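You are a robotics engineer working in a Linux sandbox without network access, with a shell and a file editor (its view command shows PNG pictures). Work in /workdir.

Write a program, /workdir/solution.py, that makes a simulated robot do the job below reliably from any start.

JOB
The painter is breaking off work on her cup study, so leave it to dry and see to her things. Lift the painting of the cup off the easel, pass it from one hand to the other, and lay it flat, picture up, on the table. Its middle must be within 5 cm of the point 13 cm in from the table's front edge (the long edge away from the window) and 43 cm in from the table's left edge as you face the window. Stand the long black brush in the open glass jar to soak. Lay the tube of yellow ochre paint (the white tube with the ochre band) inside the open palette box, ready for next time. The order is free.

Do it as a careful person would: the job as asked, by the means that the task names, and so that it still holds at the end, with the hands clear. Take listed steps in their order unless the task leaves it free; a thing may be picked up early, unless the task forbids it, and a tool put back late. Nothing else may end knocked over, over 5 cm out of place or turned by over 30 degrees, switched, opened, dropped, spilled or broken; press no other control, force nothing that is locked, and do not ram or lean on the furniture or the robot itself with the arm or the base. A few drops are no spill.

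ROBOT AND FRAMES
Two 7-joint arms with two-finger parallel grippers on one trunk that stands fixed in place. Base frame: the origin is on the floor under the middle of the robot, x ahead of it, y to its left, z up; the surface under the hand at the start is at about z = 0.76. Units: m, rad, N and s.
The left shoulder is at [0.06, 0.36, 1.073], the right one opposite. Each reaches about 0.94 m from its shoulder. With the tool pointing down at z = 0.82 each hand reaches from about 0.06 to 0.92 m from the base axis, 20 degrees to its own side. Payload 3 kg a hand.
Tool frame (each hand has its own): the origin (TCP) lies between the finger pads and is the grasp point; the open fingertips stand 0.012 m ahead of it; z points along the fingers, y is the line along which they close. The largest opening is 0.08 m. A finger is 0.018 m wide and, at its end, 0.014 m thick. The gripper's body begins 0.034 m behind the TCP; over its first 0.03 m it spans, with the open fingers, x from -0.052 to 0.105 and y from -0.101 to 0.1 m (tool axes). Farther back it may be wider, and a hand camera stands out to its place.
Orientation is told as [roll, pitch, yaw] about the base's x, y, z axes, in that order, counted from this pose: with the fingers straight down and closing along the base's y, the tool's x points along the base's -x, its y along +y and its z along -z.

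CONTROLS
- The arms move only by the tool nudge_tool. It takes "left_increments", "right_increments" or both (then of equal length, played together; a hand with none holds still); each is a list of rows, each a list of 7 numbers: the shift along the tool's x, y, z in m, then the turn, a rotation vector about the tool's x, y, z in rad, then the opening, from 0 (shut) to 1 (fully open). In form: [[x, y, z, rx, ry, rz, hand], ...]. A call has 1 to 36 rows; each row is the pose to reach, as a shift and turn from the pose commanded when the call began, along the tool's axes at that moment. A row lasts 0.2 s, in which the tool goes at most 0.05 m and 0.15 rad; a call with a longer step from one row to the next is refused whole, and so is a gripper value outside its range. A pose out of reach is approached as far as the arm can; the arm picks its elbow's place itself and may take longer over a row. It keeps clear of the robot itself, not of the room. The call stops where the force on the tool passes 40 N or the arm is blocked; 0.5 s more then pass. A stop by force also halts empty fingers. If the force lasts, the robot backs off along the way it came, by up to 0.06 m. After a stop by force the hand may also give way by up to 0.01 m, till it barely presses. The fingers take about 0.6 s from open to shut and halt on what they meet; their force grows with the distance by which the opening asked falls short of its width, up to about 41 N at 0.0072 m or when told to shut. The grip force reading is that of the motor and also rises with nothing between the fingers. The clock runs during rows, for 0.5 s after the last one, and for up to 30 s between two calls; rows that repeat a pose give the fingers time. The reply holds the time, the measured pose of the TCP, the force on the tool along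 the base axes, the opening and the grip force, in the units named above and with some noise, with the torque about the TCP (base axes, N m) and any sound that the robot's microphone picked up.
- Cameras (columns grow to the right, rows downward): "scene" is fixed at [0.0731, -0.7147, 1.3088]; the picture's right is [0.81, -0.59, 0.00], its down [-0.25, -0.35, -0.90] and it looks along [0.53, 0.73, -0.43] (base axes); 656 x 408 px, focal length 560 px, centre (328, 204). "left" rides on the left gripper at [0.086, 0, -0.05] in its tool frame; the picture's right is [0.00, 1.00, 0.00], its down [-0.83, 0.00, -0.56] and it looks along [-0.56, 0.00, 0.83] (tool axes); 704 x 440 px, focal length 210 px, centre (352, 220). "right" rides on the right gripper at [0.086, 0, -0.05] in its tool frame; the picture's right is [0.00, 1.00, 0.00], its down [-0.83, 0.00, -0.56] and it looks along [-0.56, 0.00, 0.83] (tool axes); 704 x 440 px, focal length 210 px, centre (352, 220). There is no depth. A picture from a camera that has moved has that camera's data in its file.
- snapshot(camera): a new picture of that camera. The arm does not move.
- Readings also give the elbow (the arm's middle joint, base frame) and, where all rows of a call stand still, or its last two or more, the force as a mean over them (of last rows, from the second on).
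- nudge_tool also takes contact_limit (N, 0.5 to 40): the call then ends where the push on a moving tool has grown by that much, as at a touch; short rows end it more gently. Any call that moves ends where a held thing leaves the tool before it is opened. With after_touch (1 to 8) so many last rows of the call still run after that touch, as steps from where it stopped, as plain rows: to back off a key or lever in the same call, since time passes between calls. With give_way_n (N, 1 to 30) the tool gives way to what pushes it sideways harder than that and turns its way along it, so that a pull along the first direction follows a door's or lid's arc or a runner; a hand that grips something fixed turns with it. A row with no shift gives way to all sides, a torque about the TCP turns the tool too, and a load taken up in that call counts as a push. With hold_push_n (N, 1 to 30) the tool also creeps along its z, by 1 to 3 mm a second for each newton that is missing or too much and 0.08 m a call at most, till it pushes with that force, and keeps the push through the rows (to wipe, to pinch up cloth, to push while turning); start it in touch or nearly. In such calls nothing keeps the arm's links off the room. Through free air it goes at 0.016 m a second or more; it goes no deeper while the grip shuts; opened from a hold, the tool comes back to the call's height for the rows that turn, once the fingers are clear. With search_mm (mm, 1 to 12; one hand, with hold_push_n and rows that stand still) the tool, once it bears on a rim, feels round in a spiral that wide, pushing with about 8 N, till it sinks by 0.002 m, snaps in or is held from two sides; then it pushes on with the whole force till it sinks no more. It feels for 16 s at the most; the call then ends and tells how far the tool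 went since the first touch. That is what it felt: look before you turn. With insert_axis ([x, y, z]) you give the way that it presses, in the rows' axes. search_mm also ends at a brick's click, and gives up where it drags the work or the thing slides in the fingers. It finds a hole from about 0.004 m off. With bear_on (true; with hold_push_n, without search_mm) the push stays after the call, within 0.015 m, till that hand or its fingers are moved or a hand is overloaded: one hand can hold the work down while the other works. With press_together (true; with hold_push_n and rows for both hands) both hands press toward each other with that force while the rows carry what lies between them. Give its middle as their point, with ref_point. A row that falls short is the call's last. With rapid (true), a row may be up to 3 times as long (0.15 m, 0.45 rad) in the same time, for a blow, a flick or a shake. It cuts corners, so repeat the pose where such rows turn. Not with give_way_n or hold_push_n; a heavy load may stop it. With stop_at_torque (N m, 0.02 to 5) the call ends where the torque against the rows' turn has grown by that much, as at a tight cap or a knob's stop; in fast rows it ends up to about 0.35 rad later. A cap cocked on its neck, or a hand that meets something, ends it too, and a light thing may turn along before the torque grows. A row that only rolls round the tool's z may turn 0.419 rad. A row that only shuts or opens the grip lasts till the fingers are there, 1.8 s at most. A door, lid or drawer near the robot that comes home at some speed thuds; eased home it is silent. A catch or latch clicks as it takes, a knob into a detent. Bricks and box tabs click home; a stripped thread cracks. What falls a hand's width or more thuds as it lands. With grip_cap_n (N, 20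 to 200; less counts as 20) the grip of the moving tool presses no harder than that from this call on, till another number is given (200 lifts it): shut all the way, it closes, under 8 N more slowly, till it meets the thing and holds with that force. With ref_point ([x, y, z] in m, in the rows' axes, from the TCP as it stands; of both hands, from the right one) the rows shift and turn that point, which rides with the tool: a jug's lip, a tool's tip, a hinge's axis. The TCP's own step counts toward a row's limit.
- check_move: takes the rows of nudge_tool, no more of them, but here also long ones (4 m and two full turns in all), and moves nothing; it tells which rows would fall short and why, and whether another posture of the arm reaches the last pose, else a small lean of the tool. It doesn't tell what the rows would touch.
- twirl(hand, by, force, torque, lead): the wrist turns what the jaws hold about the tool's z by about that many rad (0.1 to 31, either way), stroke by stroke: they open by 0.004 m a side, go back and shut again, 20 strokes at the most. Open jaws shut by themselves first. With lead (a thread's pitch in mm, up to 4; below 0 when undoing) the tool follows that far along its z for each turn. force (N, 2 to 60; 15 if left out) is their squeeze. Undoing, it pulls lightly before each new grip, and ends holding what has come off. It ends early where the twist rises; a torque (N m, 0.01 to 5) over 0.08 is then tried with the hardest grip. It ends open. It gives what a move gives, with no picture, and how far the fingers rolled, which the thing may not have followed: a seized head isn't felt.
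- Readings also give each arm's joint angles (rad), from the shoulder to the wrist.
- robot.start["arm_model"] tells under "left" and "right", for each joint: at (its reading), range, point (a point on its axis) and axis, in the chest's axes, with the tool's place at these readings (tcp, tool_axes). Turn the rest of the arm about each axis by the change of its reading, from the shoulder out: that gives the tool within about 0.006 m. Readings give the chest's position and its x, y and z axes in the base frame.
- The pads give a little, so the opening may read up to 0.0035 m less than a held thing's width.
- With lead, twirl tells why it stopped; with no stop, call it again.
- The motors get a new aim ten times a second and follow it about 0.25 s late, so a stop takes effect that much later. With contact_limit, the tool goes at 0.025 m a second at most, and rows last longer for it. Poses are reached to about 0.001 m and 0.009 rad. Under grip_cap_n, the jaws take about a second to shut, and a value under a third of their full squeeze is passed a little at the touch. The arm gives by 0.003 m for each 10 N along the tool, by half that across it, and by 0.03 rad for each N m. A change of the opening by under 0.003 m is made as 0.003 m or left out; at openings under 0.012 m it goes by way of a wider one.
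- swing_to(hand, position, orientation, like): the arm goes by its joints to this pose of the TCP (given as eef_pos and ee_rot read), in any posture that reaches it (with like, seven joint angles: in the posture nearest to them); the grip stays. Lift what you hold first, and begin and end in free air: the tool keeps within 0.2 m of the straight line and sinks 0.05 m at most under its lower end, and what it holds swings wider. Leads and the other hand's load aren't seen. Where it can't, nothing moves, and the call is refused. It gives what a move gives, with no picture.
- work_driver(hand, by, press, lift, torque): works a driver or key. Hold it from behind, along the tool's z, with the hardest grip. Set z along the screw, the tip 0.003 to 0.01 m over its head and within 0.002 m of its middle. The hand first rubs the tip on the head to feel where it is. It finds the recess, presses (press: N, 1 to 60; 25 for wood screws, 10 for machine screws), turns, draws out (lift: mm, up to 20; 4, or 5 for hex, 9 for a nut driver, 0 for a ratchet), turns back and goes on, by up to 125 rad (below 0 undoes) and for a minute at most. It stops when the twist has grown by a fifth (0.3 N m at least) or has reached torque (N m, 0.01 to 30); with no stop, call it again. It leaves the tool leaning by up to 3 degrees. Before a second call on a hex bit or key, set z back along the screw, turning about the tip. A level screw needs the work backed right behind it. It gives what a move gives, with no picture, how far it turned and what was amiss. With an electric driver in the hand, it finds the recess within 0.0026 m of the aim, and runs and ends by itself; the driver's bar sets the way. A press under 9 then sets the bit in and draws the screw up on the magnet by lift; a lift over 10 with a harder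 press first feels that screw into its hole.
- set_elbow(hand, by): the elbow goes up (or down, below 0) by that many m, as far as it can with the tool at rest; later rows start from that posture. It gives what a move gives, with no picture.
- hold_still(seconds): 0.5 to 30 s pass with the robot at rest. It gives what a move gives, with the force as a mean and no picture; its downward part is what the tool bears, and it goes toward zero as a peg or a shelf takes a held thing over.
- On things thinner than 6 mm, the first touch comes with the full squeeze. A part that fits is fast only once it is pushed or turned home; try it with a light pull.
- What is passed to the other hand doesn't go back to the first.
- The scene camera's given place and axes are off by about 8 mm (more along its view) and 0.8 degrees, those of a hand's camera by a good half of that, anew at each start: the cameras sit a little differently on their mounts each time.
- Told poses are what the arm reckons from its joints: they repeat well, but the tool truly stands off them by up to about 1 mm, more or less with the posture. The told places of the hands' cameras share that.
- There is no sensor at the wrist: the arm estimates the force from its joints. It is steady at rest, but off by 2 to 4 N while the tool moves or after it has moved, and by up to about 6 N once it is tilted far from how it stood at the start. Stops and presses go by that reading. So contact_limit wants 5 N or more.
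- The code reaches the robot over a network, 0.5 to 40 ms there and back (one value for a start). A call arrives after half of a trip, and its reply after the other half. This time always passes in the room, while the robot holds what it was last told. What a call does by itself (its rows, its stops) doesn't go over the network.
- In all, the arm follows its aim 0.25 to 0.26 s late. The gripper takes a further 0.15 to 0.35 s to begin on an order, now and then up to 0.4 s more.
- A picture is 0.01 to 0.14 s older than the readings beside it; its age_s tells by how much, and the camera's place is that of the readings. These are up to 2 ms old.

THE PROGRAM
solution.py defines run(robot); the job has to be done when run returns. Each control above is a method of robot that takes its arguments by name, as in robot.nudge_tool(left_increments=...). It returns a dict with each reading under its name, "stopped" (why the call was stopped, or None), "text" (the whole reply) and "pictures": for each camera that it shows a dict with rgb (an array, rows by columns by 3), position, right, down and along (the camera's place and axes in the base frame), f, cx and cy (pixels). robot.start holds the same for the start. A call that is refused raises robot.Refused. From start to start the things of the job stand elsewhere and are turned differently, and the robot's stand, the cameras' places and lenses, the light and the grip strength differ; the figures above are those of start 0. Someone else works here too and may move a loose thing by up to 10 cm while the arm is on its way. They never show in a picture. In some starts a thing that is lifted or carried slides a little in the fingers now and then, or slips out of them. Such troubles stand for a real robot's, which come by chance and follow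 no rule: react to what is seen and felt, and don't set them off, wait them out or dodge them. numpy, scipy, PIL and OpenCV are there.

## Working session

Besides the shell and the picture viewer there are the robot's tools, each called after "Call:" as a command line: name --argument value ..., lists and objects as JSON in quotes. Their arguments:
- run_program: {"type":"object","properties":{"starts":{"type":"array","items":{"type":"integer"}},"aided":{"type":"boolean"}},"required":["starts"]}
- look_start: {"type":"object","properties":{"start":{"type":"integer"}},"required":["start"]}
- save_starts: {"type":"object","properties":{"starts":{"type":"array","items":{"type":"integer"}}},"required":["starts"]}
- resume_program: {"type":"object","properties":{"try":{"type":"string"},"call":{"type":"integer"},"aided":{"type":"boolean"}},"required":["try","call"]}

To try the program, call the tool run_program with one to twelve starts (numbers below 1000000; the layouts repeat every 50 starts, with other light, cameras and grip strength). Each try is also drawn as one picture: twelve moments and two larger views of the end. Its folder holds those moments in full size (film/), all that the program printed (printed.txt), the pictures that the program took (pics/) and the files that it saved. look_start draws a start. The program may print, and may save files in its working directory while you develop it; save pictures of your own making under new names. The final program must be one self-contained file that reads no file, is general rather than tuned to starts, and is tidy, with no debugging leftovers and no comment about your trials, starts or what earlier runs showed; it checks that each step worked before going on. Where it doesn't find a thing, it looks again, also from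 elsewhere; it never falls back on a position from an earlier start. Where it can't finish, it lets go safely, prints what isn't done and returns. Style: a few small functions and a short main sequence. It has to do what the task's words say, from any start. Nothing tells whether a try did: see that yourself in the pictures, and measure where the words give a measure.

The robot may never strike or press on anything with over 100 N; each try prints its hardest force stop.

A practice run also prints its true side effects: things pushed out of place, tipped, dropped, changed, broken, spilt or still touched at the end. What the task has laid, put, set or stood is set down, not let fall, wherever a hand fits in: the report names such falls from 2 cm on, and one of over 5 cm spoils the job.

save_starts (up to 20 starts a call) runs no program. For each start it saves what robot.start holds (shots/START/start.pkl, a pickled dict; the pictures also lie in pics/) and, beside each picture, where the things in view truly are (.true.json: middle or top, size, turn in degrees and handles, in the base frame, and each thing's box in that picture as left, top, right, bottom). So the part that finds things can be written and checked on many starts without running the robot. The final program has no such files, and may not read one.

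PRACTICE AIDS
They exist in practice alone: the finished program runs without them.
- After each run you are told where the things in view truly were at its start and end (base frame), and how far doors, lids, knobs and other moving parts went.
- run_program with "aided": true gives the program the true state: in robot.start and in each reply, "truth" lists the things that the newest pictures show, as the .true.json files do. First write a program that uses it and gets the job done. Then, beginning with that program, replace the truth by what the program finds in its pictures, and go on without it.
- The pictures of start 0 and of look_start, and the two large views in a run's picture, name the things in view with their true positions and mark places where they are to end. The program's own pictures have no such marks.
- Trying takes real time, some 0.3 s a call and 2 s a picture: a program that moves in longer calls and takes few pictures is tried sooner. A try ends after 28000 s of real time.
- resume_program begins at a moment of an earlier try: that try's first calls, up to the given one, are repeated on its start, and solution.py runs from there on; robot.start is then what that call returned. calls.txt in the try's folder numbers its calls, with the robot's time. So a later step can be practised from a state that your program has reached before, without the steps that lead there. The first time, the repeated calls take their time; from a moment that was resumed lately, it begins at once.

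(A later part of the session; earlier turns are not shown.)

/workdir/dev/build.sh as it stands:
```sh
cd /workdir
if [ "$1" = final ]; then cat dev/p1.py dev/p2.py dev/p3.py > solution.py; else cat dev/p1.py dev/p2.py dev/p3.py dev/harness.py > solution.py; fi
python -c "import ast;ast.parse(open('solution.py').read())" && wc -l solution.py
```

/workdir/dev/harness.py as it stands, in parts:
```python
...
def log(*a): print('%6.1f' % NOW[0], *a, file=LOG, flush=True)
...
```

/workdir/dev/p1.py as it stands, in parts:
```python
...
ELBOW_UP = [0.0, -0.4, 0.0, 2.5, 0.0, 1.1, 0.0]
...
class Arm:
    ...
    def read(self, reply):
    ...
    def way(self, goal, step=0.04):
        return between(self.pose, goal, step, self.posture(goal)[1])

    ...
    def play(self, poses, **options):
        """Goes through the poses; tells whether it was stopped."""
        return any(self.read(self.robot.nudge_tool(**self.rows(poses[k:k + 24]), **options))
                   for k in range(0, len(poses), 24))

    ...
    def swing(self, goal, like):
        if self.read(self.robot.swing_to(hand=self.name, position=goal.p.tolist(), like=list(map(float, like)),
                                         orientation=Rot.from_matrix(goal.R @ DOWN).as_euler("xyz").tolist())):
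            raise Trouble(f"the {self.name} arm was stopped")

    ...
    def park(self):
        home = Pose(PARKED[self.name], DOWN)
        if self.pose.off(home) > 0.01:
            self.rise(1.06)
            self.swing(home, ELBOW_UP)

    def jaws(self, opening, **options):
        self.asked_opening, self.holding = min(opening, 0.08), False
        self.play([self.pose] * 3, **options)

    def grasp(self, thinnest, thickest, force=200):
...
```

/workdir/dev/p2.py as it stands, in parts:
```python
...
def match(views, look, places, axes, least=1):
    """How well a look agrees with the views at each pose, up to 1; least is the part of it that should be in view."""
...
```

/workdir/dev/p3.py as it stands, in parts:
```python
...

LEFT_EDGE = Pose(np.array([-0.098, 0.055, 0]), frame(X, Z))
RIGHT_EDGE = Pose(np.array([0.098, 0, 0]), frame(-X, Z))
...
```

```bash
cd /workdir; sed -n 1,22p runs/020_start865/log.txt | cut -c1-170; echo; tail -32 runs/020_start703/log.txt | cut -c1-170; cat runs/020_start703/calls.txt | grep -n -i -E "swing|refus" | tail -8 | cut -c1-250
```

```text
   5.2 == survey
  48.9 seats [ 1.035 -0.97  -0.283  2.855 -7.317  6.517  0.594 -2.948 -3.531  0.953 -4.715  5.386]
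  48.9 find CORNER survey:438 [0, 1, 5, 6] 0.72 ok [0.254 0.627 0.76 ] [ 0.   0.  -0.2] off 0.086
  59.0 == dry_painting
  66.4 find PAINTING lift_painting:453 [10, 11] 0.91 ok [0.768 0.071 0.86 ] [ 53.    0.4 -73.9] off 0.070
  72.3 find PAINTING lift_painting:457 [12] 0.92 ok [0.765 0.07  0.861] [ 56.1   0.1 -74.4] off 0.009
  82.9 find PAINTING lift_painting:461 [13] 0.92 ok [0.768 0.07  0.86 ] [ 53.8   1.4 -73.4] off 0.008
  86.1   feel l lift_painting:464 False [0.771 0.173 0.907] o 0.044 q [0.   0.84 0.01 1.61 1.79 1.36 1.3 ]
  93.3 TROUBLE the left hand missed its grip
 105.9 == dry_painting
 113.1 find PAINTING lift_painting:453 [14, 15] 0.91 ok [0.763 0.072 0.859] [ 53.6  -0.2 -73.8] off 0.070
 118.8 find PAINTING lift_painting:457 [16] 0.92 ok [0.765 0.069 0.86 ] [ 53.    0.9 -72.3] off 0.007
 129.1 find PAINTING lift_painting:461 [17] 0.93 ok [0.763 0.072 0.861] [ 53.1  -1.2 -74.5] off 0.009
 132.3   feel l lift_painting:464 False [0.768 0.176 0.903] o 0.044 q [-0.01  0.86  0.01  1.6   1.79  1.4   1.3 ]
 133.8   grasp l lift_painting:465 None [0.768 0.175 0.904] o 0.0037 q [-0.01  0.86  0.01  1.6   1.78  1.4   1.31]
 147.2 find PAINTING pass_painting:481 [18] 0.94 ok [0.459 0.078 0.97 ] [ -0.1  -0.1 -68.1] off 0.004
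 156.0   grasp r pass_painting:485 None [ 0.496 -0.013  0.971] o 0.0037 q [-0.09  0.48  0.41  2.13  1.38  1.48 -0.98]
 173.8 find PAINTING lay_painting:502 [19] 0.90 ok [0.385 0.255 0.905] [  1.1 -60.2 -91.5] off 0.003
 177.6   feel r lay_painting:504 False [0.383 0.207 0.948] o 0.0037 q [0.68 0.36 0.39 2.11 0.54 0.27 0.52]
 178.7 find PAINTING lay_painting:506 [20] 0.91 ok [0.384 0.257 0.864] [  0.5 -59.4 -90.1] off 0.002
 183.7   grasp r lay_painting:509 None [0.383 0.199 0.963] o 0.0037 q [0.67 0.31 0.39 2.13 0.54 0.31 0.53]
 198.8 find PAINTING dry_painting:525 [21] 0.87 ok [0.383 0.195 0.762] [  0.    0.  -89.9] off 0.002

 125.5 find PAINTING lay_painting:502 [15] 0.90 ok [0.378 0.355 0.904] [  0.6 -59.9 -90.2] off 0.004
 128.4   feel r lay_painting:504 False [0.386 0.306 0.949] o 0.0039 q [0.97 0.56 0.16 1.77 0.42 0.38 0.73]
 129.4 find PAINTING lay_painting:506 [16] 0.91 ok [0.384 0.356 0.864] [  0.1 -59.8 -90.2] off 0.002
 133.9   grasp r lay_painting:509 None [0.384 0.297 0.966] o 0.0037 q [0.96 0.5  0.16 1.81 0.42 0.39 0.73]
 149.3 find PAINTING dry_painting:525 [17] 0.86 ok [0.382 0.296 0.762] [  0.    0.  -89.9] off 0.000
 163.6 == soak_brush
 172.5 find JAR soak_brush:638 [18, 19] 0.58 ok [0.529 0.465 0.837] [0. 0. 0.] off 0.124
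 182.3 find LYING_BRUSH find_brush:543 [20, 21] 0.89 ok [ 0.419 -0.166  0.765] [  0.    0.  110.9] off 0.364
 196.5 find LYING_BRUSH pick_brush:571 [22] 0.73 ok [ 0.424 -0.166  0.765] [  0.    0.  111.7] off 0.006
 199.4   feel l pick_brush:574 False [0.345 0.034 0.773] o 0.0352 q [ 0.62  0.37  0.17  2.57 -0.29  0.21 -0.13]
 200.9   grasp l pick_brush:575 None [0.345 0.034 0.773] o 0.0055 q [ 0.63  0.37  0.17  2.57 -0.28  0.21 -0.12]
 218.9 find JAR stand_brush:608 [23] 0.57 ok [0.53  0.463 0.837] [0. 0. 0.] off 0.002
 223.6 find JAR stand_brush:612 [24] 0.58 ok [0.53  0.463 0.837] [0. 0. 0.] off 0.000
 223.6 find UPRIGHT_BRUSH stand_brush:613 [24] 0.90 ok [0.531 0.462 0.929] [  0.3 -76.4 -37.4] off 0.003
 226.6 find JAR stand_brush:612 [25] 0.58 ok [0.53  0.463 0.837] [0. 0. 0.] off 0.000
 226.6 find UPRIGHT_BRUSH stand_brush:613 [25] 0.93 ok [0.527 0.465 0.885] [ -0.9 -79.3 -36.5] off 0.006
 228.5   feel l stand_brush:620 False [0.56  0.439 1.105] o 0.0055 q [-0.13 -0.27 -0.28  2.56  1.72  1.    0.83]
 230.8   feel l stand_brush:620 False [0.559 0.44  1.06 ] o 0.0055 q [-0.13 -0.17 -0.3   2.57  1.78  1.06  0.73]
 234.0   feel l stand_brush:620 False [0.567 0.433 0.994] o 0.0055 q [-0.11 -0.02 -0.28  2.55  1.82  1.01  0.64]
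 235.6   feel l stand_brush:620 False [0.568 0.434 0.968] o 0.0055 q [-0.12  0.05 -0.28  2.54  1.87  1.05  0.56]
 236.6 find JAR stand_brush:622 [26] 0.53 ok [0.529 0.463 0.837] [0. 0. 0.] off 0.000
 242.8 find part stand_brush:631 [27] 0.96 ok [0.499 0.475 0.767] [-14.  -55.9 -22.1] off 0.033
 247.0 == stow_tube
 253.3 find BOX stow_tube:715 [28, 29] 0.67 ok [ 0.629 -0.144  0.77 ] [  0.    0.  178.5] off 0.421
 259.2 find TUBE stow_tube:717 [30, 31] 0.65 ok [ 0.847 -0.227  0.767] [  0.    0.  -94.9] off 0.314
 265.1 find TUBE stow_tube:720 [32] 0.83 ok [ 0.85  -0.227  0.767] [  0.   0. -86.] off 0.019
 279.3 find TUBE pick_tube:702 [33] 0.72 ok [ 0.852 -0.224  0.767] [  0.    0.  -84.9] off 0.006
 282.3   feel r pick_tube:705 False [ 0.852 -0.247  0.778] o 0.037 q [ 0.18  1.21 -0.08  0.92  0.08  0.93  1.62]
 283.8   grasp r pick_tube:706 None [ 0.852 -0.247  0.778] o 0.0262 q [ 0.18  1.21 -0.08  0.92  0.08  0.93  1.62]
 289.3 find BOX stow_tube:726 [34] 0.57 ok [ 0.636 -0.145  0.77 ] [  0.    0.  178.4] off 0.008
 292.8   feel r stow_tube:731 False [ 0.607 -0.128  0.788] o 0.0262 q [ 0.58  0.59 -0.16  2.09  0.14  0.39  1.82]
 300.7 find BOXED_TUBE stow_tube:734 [35] 0.84 ok [ 0.609 -0.109  0.776] [  0.    0.  -96.2] off 0.022
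48:48 46.9 s swing_to
114:114 153.2 s swing_to
119:119 161.7 s swing_to
129:129 176.4 s swing_to
138:138 188.7 s swing_to
176:176 245.9 s swing_to
222:222 303.2 s swing_to
225:225 309.2 s swing_to
```

View /workdir/runs/020_start703/film.png

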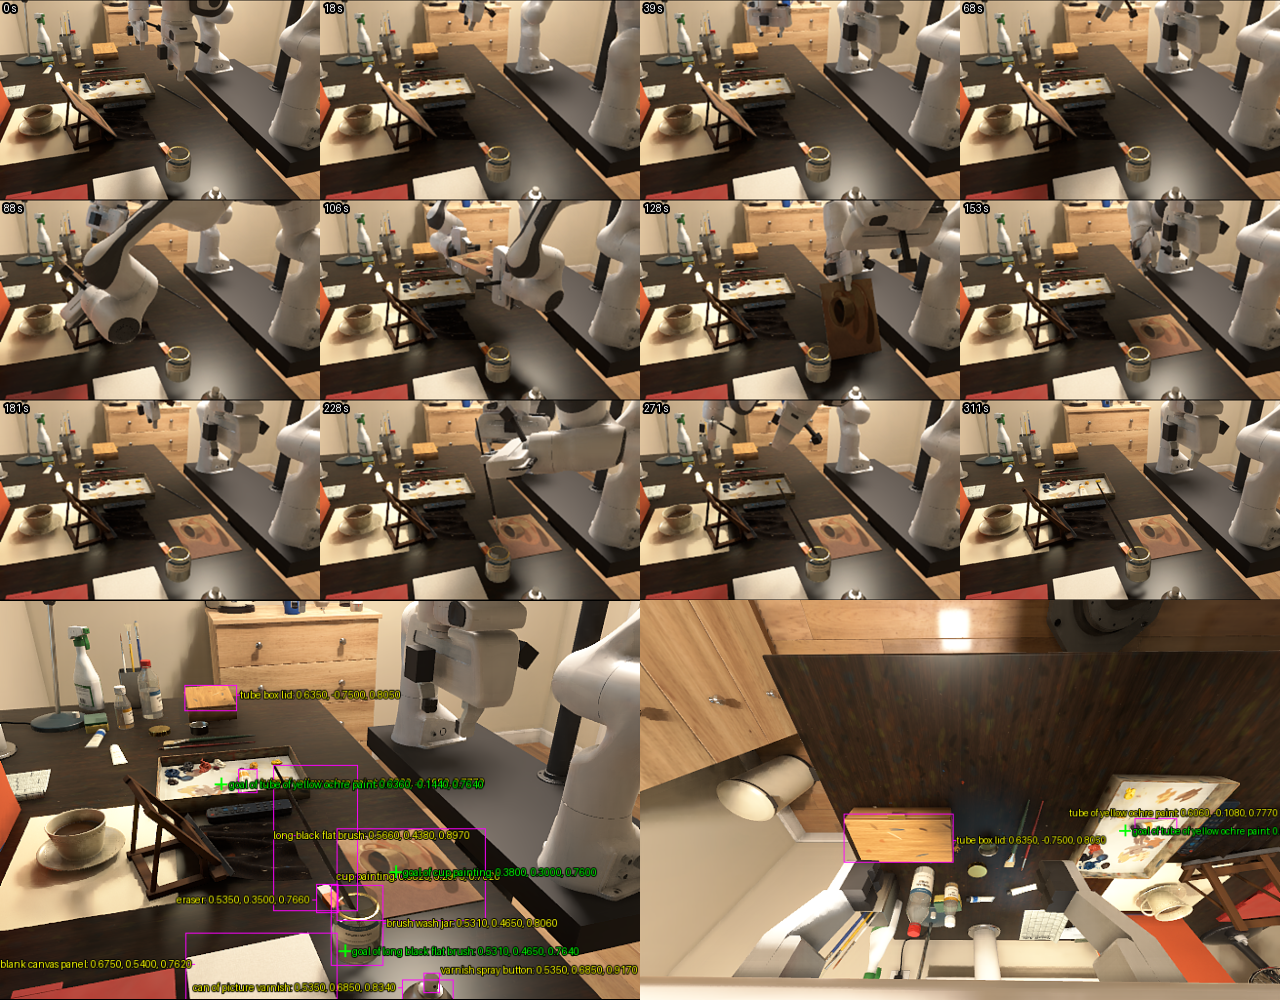

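```bash
cd /workdir && ls runs/020_start865; sed -n 64,82p runs/020_start865/calls.txt | cut -c1-200; grep -h -E "STOP|!|TROUBLE|SWING" runs/020_*/log.txt | cut -c1-170; cat runs/020_start865/printed.txt | head
```

```text
calls.txt
dump.pkl
film
film.png
log.txt
pics
printed.txt
solution.py
64 78.1 s nudge_tool
65 78.8 s nudge_tool
66 80.5 s nudge_tool
67 81.9 s nudge_tool
68 82.9 s hold_still
69 82.9 s snapshot
70 84.3 s nudge_tool
71 86.1 s nudge_tool
72 92.0 s nudge_tool
73 93.3 s nudge_tool
74 94.6 s nudge_tool
75 95.9 s nudge_tool
76 97.5 s nudge_tool
77 100.6 s swing_to
78 102.1 s nudge_tool
79 104.8 s swing_to
80 105.9 s nudge_tool
81 105.9 s check_move
82 109.2 s nudge_tool
 206.3   SWING right lay_brush_within_reach:586 [ 0.293 -0.071  1.   ]
 279.0   STOP left stand_brush:620 stopped in row 4 (left hand): the force on the tool changed by as much [0.605 0.238 0.976] o 0.0044
 342.1   STOP right stow_tube:731 stopped in row 4 (right hand): the force on the tool changed by as muc [ 0.51  -0.362  0.788] o 0.0262
 238.1   STOP left stand_brush:620 stopped in row 4 (left hand): the force on the tool changed by as much [0.625 0.345 0.973] o 0.0051
 236.1   STOP left stand_brush:620 stopped in row 4 (left hand): the force on the tool changed by as much [0.695 0.285 0.971] o 0.0047
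 301.0   STOP right stow_tube:731 stopped in row 5 (right hand): the force on the tool changed by as muc [ 0.656 -0.255  0.788] o 0.0242
  93.3 TROUBLE the left hand missed its grip
 281.7   STOP left stand_brush:620 stopped in row 4 (left hand): the force on the tool changed by as much [0.656 0.24  0.973] o 0.0048
 239.4   STOP left stand_brush:620 stopped in row 4 (left hand): the force on the tool changed by as much [0.604 0.36  0.974] o 0.0046
 298.8   STOP right stow_tube:731 stopped in row 4 (right hand): the force on the tool changed by as muc [ 0.703 -0.287  0.793] o 0.0238
T dry_painting the left hand missed its grip
```

```bash
cd /workdir && cat > solution.py <<'E'
def run(robot):
    print(robot.start["text"][:900]); print(list(robot.start))
    robot.snapshot(camera="left"); robot.snapshot(camera="right")
    for k in range(2):
        r = robot.nudge_tool(left_increments=[[0,0,0,0,0,0,0]]*3)
        print(r["time_s"], r["left_opening"], r["left_finger_force"], r["left_contact_force"], r["stopped"])
E
```

```text
(no output)
```

Call:
resume_program --try "020_start865" --call 72

```text
start 865: the program ran to its end; ended at 94 s after 4 calls; force stops 0; side effects: canvas is still touched; easel is still touched; canvas doesn't lie flat; picture: runs/021_start865/film.png
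truly, at the start (base frame, m): cup painting middle [0.768, 0.072, 0.86], turned -74.0 degrees; table front edge top [0.38, -0.2, 0.76], turned -90.0 degrees; long black flat brush middle [0.316, -0.159, 0.764], turned -85.0 degrees; wash jar top [0.63, 0.28, 0.764], turned -90.0 degrees; tube of yellow ochre paint middle [0.85, -0.327, 0.767], turned -90.0 degrees; palette top [0.587, -0.34, 0.764], turned -175.0 degrees; table easel middle [0.774, 0.075, 0.842], turned -74.0 degrees; brush wash jar middle [0.63, 0.28, 0.806], turned -90.0 degrees; black paint rag middle [0.642, 0.057, 0.766], its own corners [[0.547, 0.184, 0.761], [0.58, -0.051, 0.762], [0.745, -0.055, 0.761], [0.705, 0.145, 0.77]], 71% lying open; palette box middle [0.587, -0.34, 0.777], turned -175.0 degrees; blob of yellow ochre paint middle [0.531, -0.408, 0.773], slid to -0.0 (shut 0.0, open 0.002); blob of yellow paint middle [0.471, -0.42, 0.773], slid to -0.0 (shut 0.0, open 0.002); blob of crimson paint middle [0.622, -0.41, 0.772], slid to -0.0 (shut 0.0, open 0.002); eraser middle [0.535, 0.25, 0.766], turned -80.0 degrees; blob of white paint middle [0.617, -0.428, 0.775], slid to -0.0 (shut 0.0, open 0.002); blob of orange paint middle [0.65, -0.416, 0.776], slid to -0.0 (shut 0.0, open 0.002)
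truly, at the end (base frame, m): cup painting middle [0.76, 0.071, 0.861], turned -73.0 degrees; table front edge top [0.38, -0.2, 0.76], turned -90.0 degrees; long black flat brush middle [0.316, -0.159, 0.764], turned -85.0 degrees; wash jar top [0.63, 0.28, 0.764], turned -90.0 degrees; tube of yellow ochre paint middle [0.85, -0.327, 0.767], turned -90.0 degrees; palette top [0.587, -0.34, 0.764], turned -175.0 degrees; table easel middle [0.768, 0.074, 0.843], turned -73.0 degrees; brush wash jar middle [0.63, 0.28, 0.806], turned -90.0 degrees; black paint rag middle [0.641, 0.057, 0.766], its own corners [[0.546, 0.185, 0.761], [0.58, -0.051, 0.762], [0.744, -0.054, 0.761], [0.702, 0.146, 0.774]], 71% lying open; white coffee cup middle [0.94, -0.013, 0.798], turned -90.0 degrees; sheet of cream drawing paper middle [0.92, 0.0, 0.76], its own corners [[0.774, 0.189, 0.76], [0.775, -0.188, 0.76], [1.065, -0.188, 0.76], [1.065, 0.189, 0.76]], 100% lying open; remote red power key middle [0.696, -0.058, 0.78], slid to -0.0 (shut 0.0, open 0.001); white saucer middle [0.94, -0.003, 0.77], turned -90.0 degrees; eraser middle [0.535, 0.25, 0.766], turned -80.0 degrees; television remote middle [0.619, -0.071, 0.77], turned -90.0 degrees; blank canvas panel middle [0.675, 0.44, 0.762], turned -88.0 degrees
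truly, parts that move: blob of yellow ochre paint slides from 0 (shut) to 2 (open) mm: -0 at the start, -0 to -0 on the way, -0 at the end; blob of yellow paint slides from 0 (shut) to 2 (open) mm: -0 at the start, -0 to -0 on the way, -0 at the end; blob of crimson paint slides from 0 (shut) to 2 (open) mm: -0 at the start, -0 to -0 on the way, -0 at the end; blob of white paint slides from 0 (shut) to 2 (open) mm: -0 at the start, -0 to -0 on the way, -0 at the end; blob of orange paint slides from 0 (shut) to 2 (open) mm: -0 at the start, -0 to -0 on the way, -0 at the end; blob of brown paint slides from 0 (shut) to 2 (open) mm: -0 at the start, -0 to -0 on the way, -0 at the end; blob of violet paint slides from 0 (shut) to 2 (open) mm: -0 at the start, -0 to -0 on the way, -0 at the end; blob of blue paint slides from 0 (shut) to 2 (open) mm: -0 at the start, -0 to -0 on the way, -0 at the end
time_s: 92.0
left_eef_pos: [0.7711, 0.1724, 0.9066]
left_ee_rot: [1.522, 0.944, -2.887]
left_contact_force: [-3.3, -0.7, 0.4]
left_mean force: [-3.3, -0.55, 0.73]
left_wrist_torque: [0.24, 0.0, 0.57]
left_opening: 0.0152
left_finger_force: 27.7
left_joint angles: [0.007, 0.836, 0.007, 1.611, 1.789, 1.351, 1.3]
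left_elbow: [0.3501, 0.357, 1.2239]
right_eef_pos: [0.6964, 0.0362, 1.0778]
right_ee_rot: [0.002, -0.39, 0.457]
right_contact_force: [1.1, 1.4, -2.0]
right_mean force: [1.15, 1.37, -1.96]
right_wrist_torque: [-0.31, -0.16, -0.12]
right_opening: 0.0799
right_finger_force: 0.0
right_joint angles: [0.007, 0.532, 0.686, 1.557, -0.508, 0.813, 0.389]
right_elbow: [0.275, -0.306, 1.3128]
left joints allow a turn about the tool's z of: [4.887, -0.698]
chest position: [-0.0, 0.0, 1.0731]
chest axes: [[1.0, 0.0, -0.0001], [0.0, 1.0, 0.0], [0.0001, 0.0, 1.0]]
['stopped', 'text', 'time_s', 'left_eef_pos', 'left_ee_rot', 'left_contact_force', 'left_mean force', 'left_wrist_torque', 'left_opening', 'left_finger_force', 'left_joint angles', 'left_elbow', 'right_eef_pos', 'right_ee_rot', 'right_contact_force', 'right_mean force', 'right_wrist_torque', 'right_opening', 'right_finger_force', 'right_joint angles', 'right_elbow', "left joints allow a turn about the tool's z of", 'chest position', 'chest axes', 'pictures', 'arm_model']
93.2 0.0152 26.7 [-3.3, -0.7, 0.4] None
94.3 0.0152 26.6 [-3.4, -0.6, 0.4] None
```

```bash
cd /workdir && ls runs/021_start865/pics runs/021_start865/film; python - <<'E'
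import glob,cv2,numpy as np
fs=sorted(glob.glob('/workdir/runs/021_start865/pics/*.png'))[-2:]
ims=[cv2.imread(f) for f in fs]
ims=[(16*np.sqrt(i.astype(float).clip(0,254))).astype(np.uint8) for i in ims]
cv2.imwrite('/workdir/view/a.png',cv2.resize(np.vstack(ims),None,fx=1.4,fy=1.4,interpolation=cv2.INTER_CUBIC))
E
```

```text
runs/021_start865/film:
00_0s.png
01_5s.png
02_16s.png
03_23s.png
04_30s.png
05_38s.png
06_58s.png
07_64s.png
08_70s.png
09_78s.png
10_92s.png
11_94s.png

runs/021_start865/pics:
087_left.json
087_left.png
088_right.json
088_right.png
```

View /workdir/view/a.png

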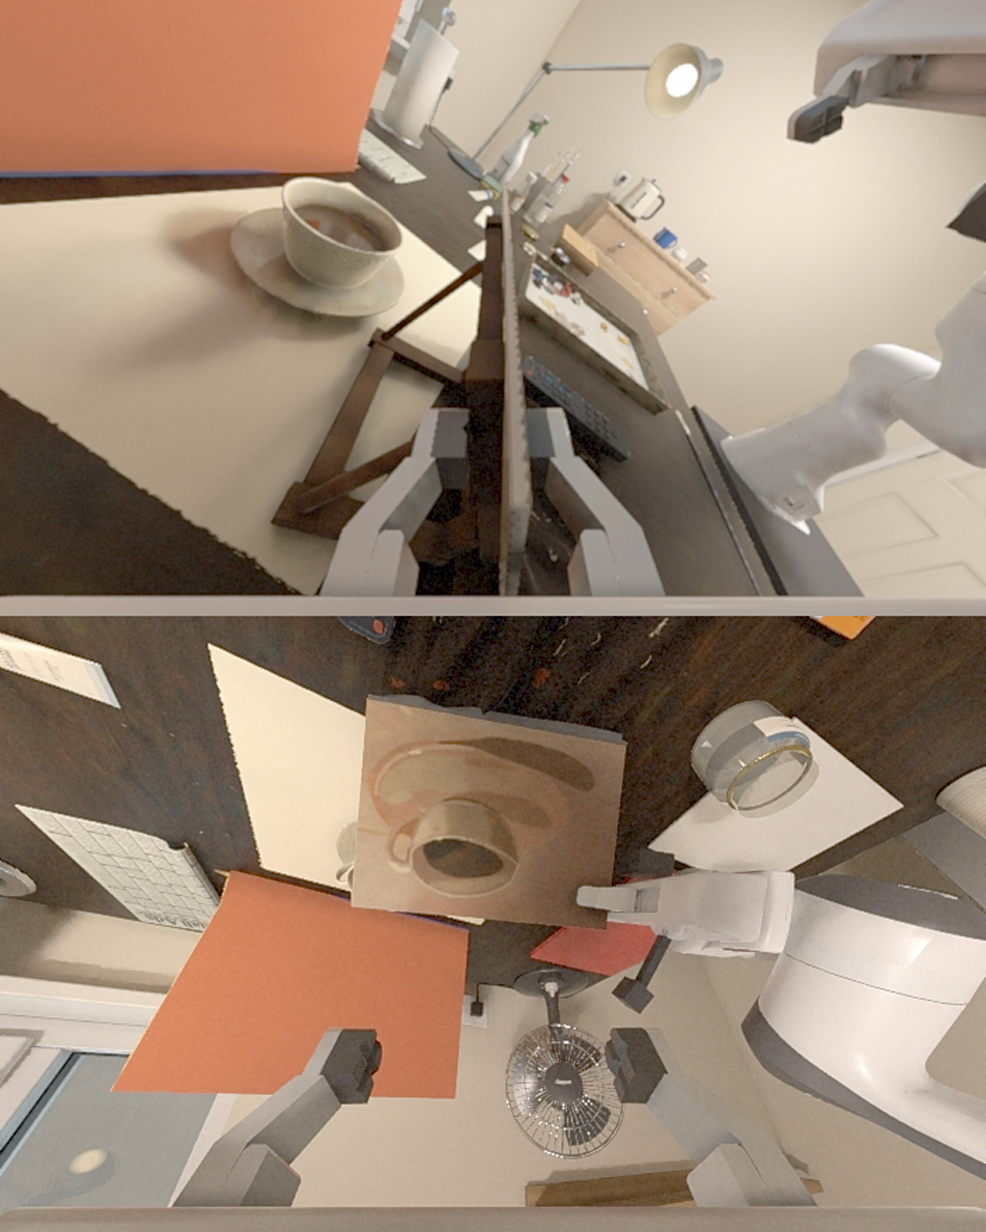

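```bash
cd /workdir && python - <<'E'
def sub(f,a,b,n=1):
    s=open(f).read(); assert s.count(a)==n,(f,a,s.count(a))
    open(f,'w').write(s.replace(a,b))
p1,p3='dev/p1.py','dev/p3.py'
sub(p3,'[-0.098, 0.055, 0]','[-0.105, 0.055, 0]')
sub(p1,'''            self.swing(home, ELBOW_UP)
''','''            try:
                self.swing(home, ELBOW_UP)
            except self.robot.Refused:
                self.play(self.way(home))
                self.swing(home, ELBOW_UP)
''')
E
cat > dev/stats.py <<'E'
import sys,glob,re,collections,numpy as np
S=collections.defaultdict(list)
for pat in sys.argv[1:]:
  for f in sorted(glob.glob('/workdir/runs/%s/log.txt'%pat)):
    seen=collections.Counter()
    for l in open(f):
        m=re.match(r'\s*\S+ find (\S+) (\w+):\d+ \[([^\]]*)\] (\S+) (ok|NO)',l)
        if m: S[m[1],m[2],len(m[3].split(','))].append((float(m[4]),m[5],f.split('/')[-2].split('start')[1]))
for k,v in S.items():
    ok=sorted(x for x in v if x[1]=='ok'); no=[x for x in v if x[1]=='NO']
    print(*k,len(ok),'med %.2f'%np.median([x[0] for x in ok] or [0]),'low',' '.join('%.2f@%s'%(x[0],x[2]) for x in ok[:3]),('NO '+' '.join('%.2f@%s'%(x[0],x[2]) for x in no[:8])) if no else '')
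E
python dev/stats.py '020*'; sh dev/build.sh
```

```text
CORNER survey 4 6 med 0.74 low 0.72@865 0.73@754 0.74@652 
PAINTING lift_painting 2 7 med 0.91 low 0.88@929 0.89@810 0.90@703 
PAINTING lift_painting 1 14 med 0.92 low 0.91@652 0.91@652 0.91@703 
PAINTING pass_painting 1 6 med 0.93 low 0.91@929 0.92@703 0.92@810 
PAINTING lay_painting 1 12 med 0.91 low 0.90@703 0.90@865 0.91@652 
PAINTING dry_painting 1 6 med 0.87 low 0.86@703 0.87@652 0.87@865 
JAR soak_brush 2 6 med 0.57 low 0.52@754 0.54@929 0.57@652 
LYING_BRUSH find_brush 2 7 med 0.89 low 0.79@652 0.85@652 0.86@865 
LYING_BRUSH pick_brush 1 7 med 0.72 low 0.65@929 0.68@810 0.71@865 
JAR stand_brush 1 24 med 0.54 low 0.49@810 0.51@810 0.51@810 
UPRIGHT_BRUSH stand_brush 1 12 med 0.93 low 0.90@703 0.91@865 0.91@865 
part stand_brush 1 6 med 0.74 low 0.71@865 0.72@652 0.74@754 
BOX stow_tube 2 6 med 0.71 low 0.66@929 0.67@703 0.68@754 
TUBE stow_tube 2 6 med 0.77 low 0.65@703 0.65@929 0.74@810 
TUBE stow_tube 1 6 med 0.90 low 0.83@703 0.87@652 0.88@929 
TUBE pick_tube 1 6 med 0.83 low 0.72@703 0.76@652 0.83@754 
BOX stow_tube 1 6 med 0.69 low 0.57@703 0.57@865 0.69@652 
BOXED_TUBE stow_tube 1 6 med 0.83 low 0.77@754 0.82@929 0.83@810 
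843 solution.py
```

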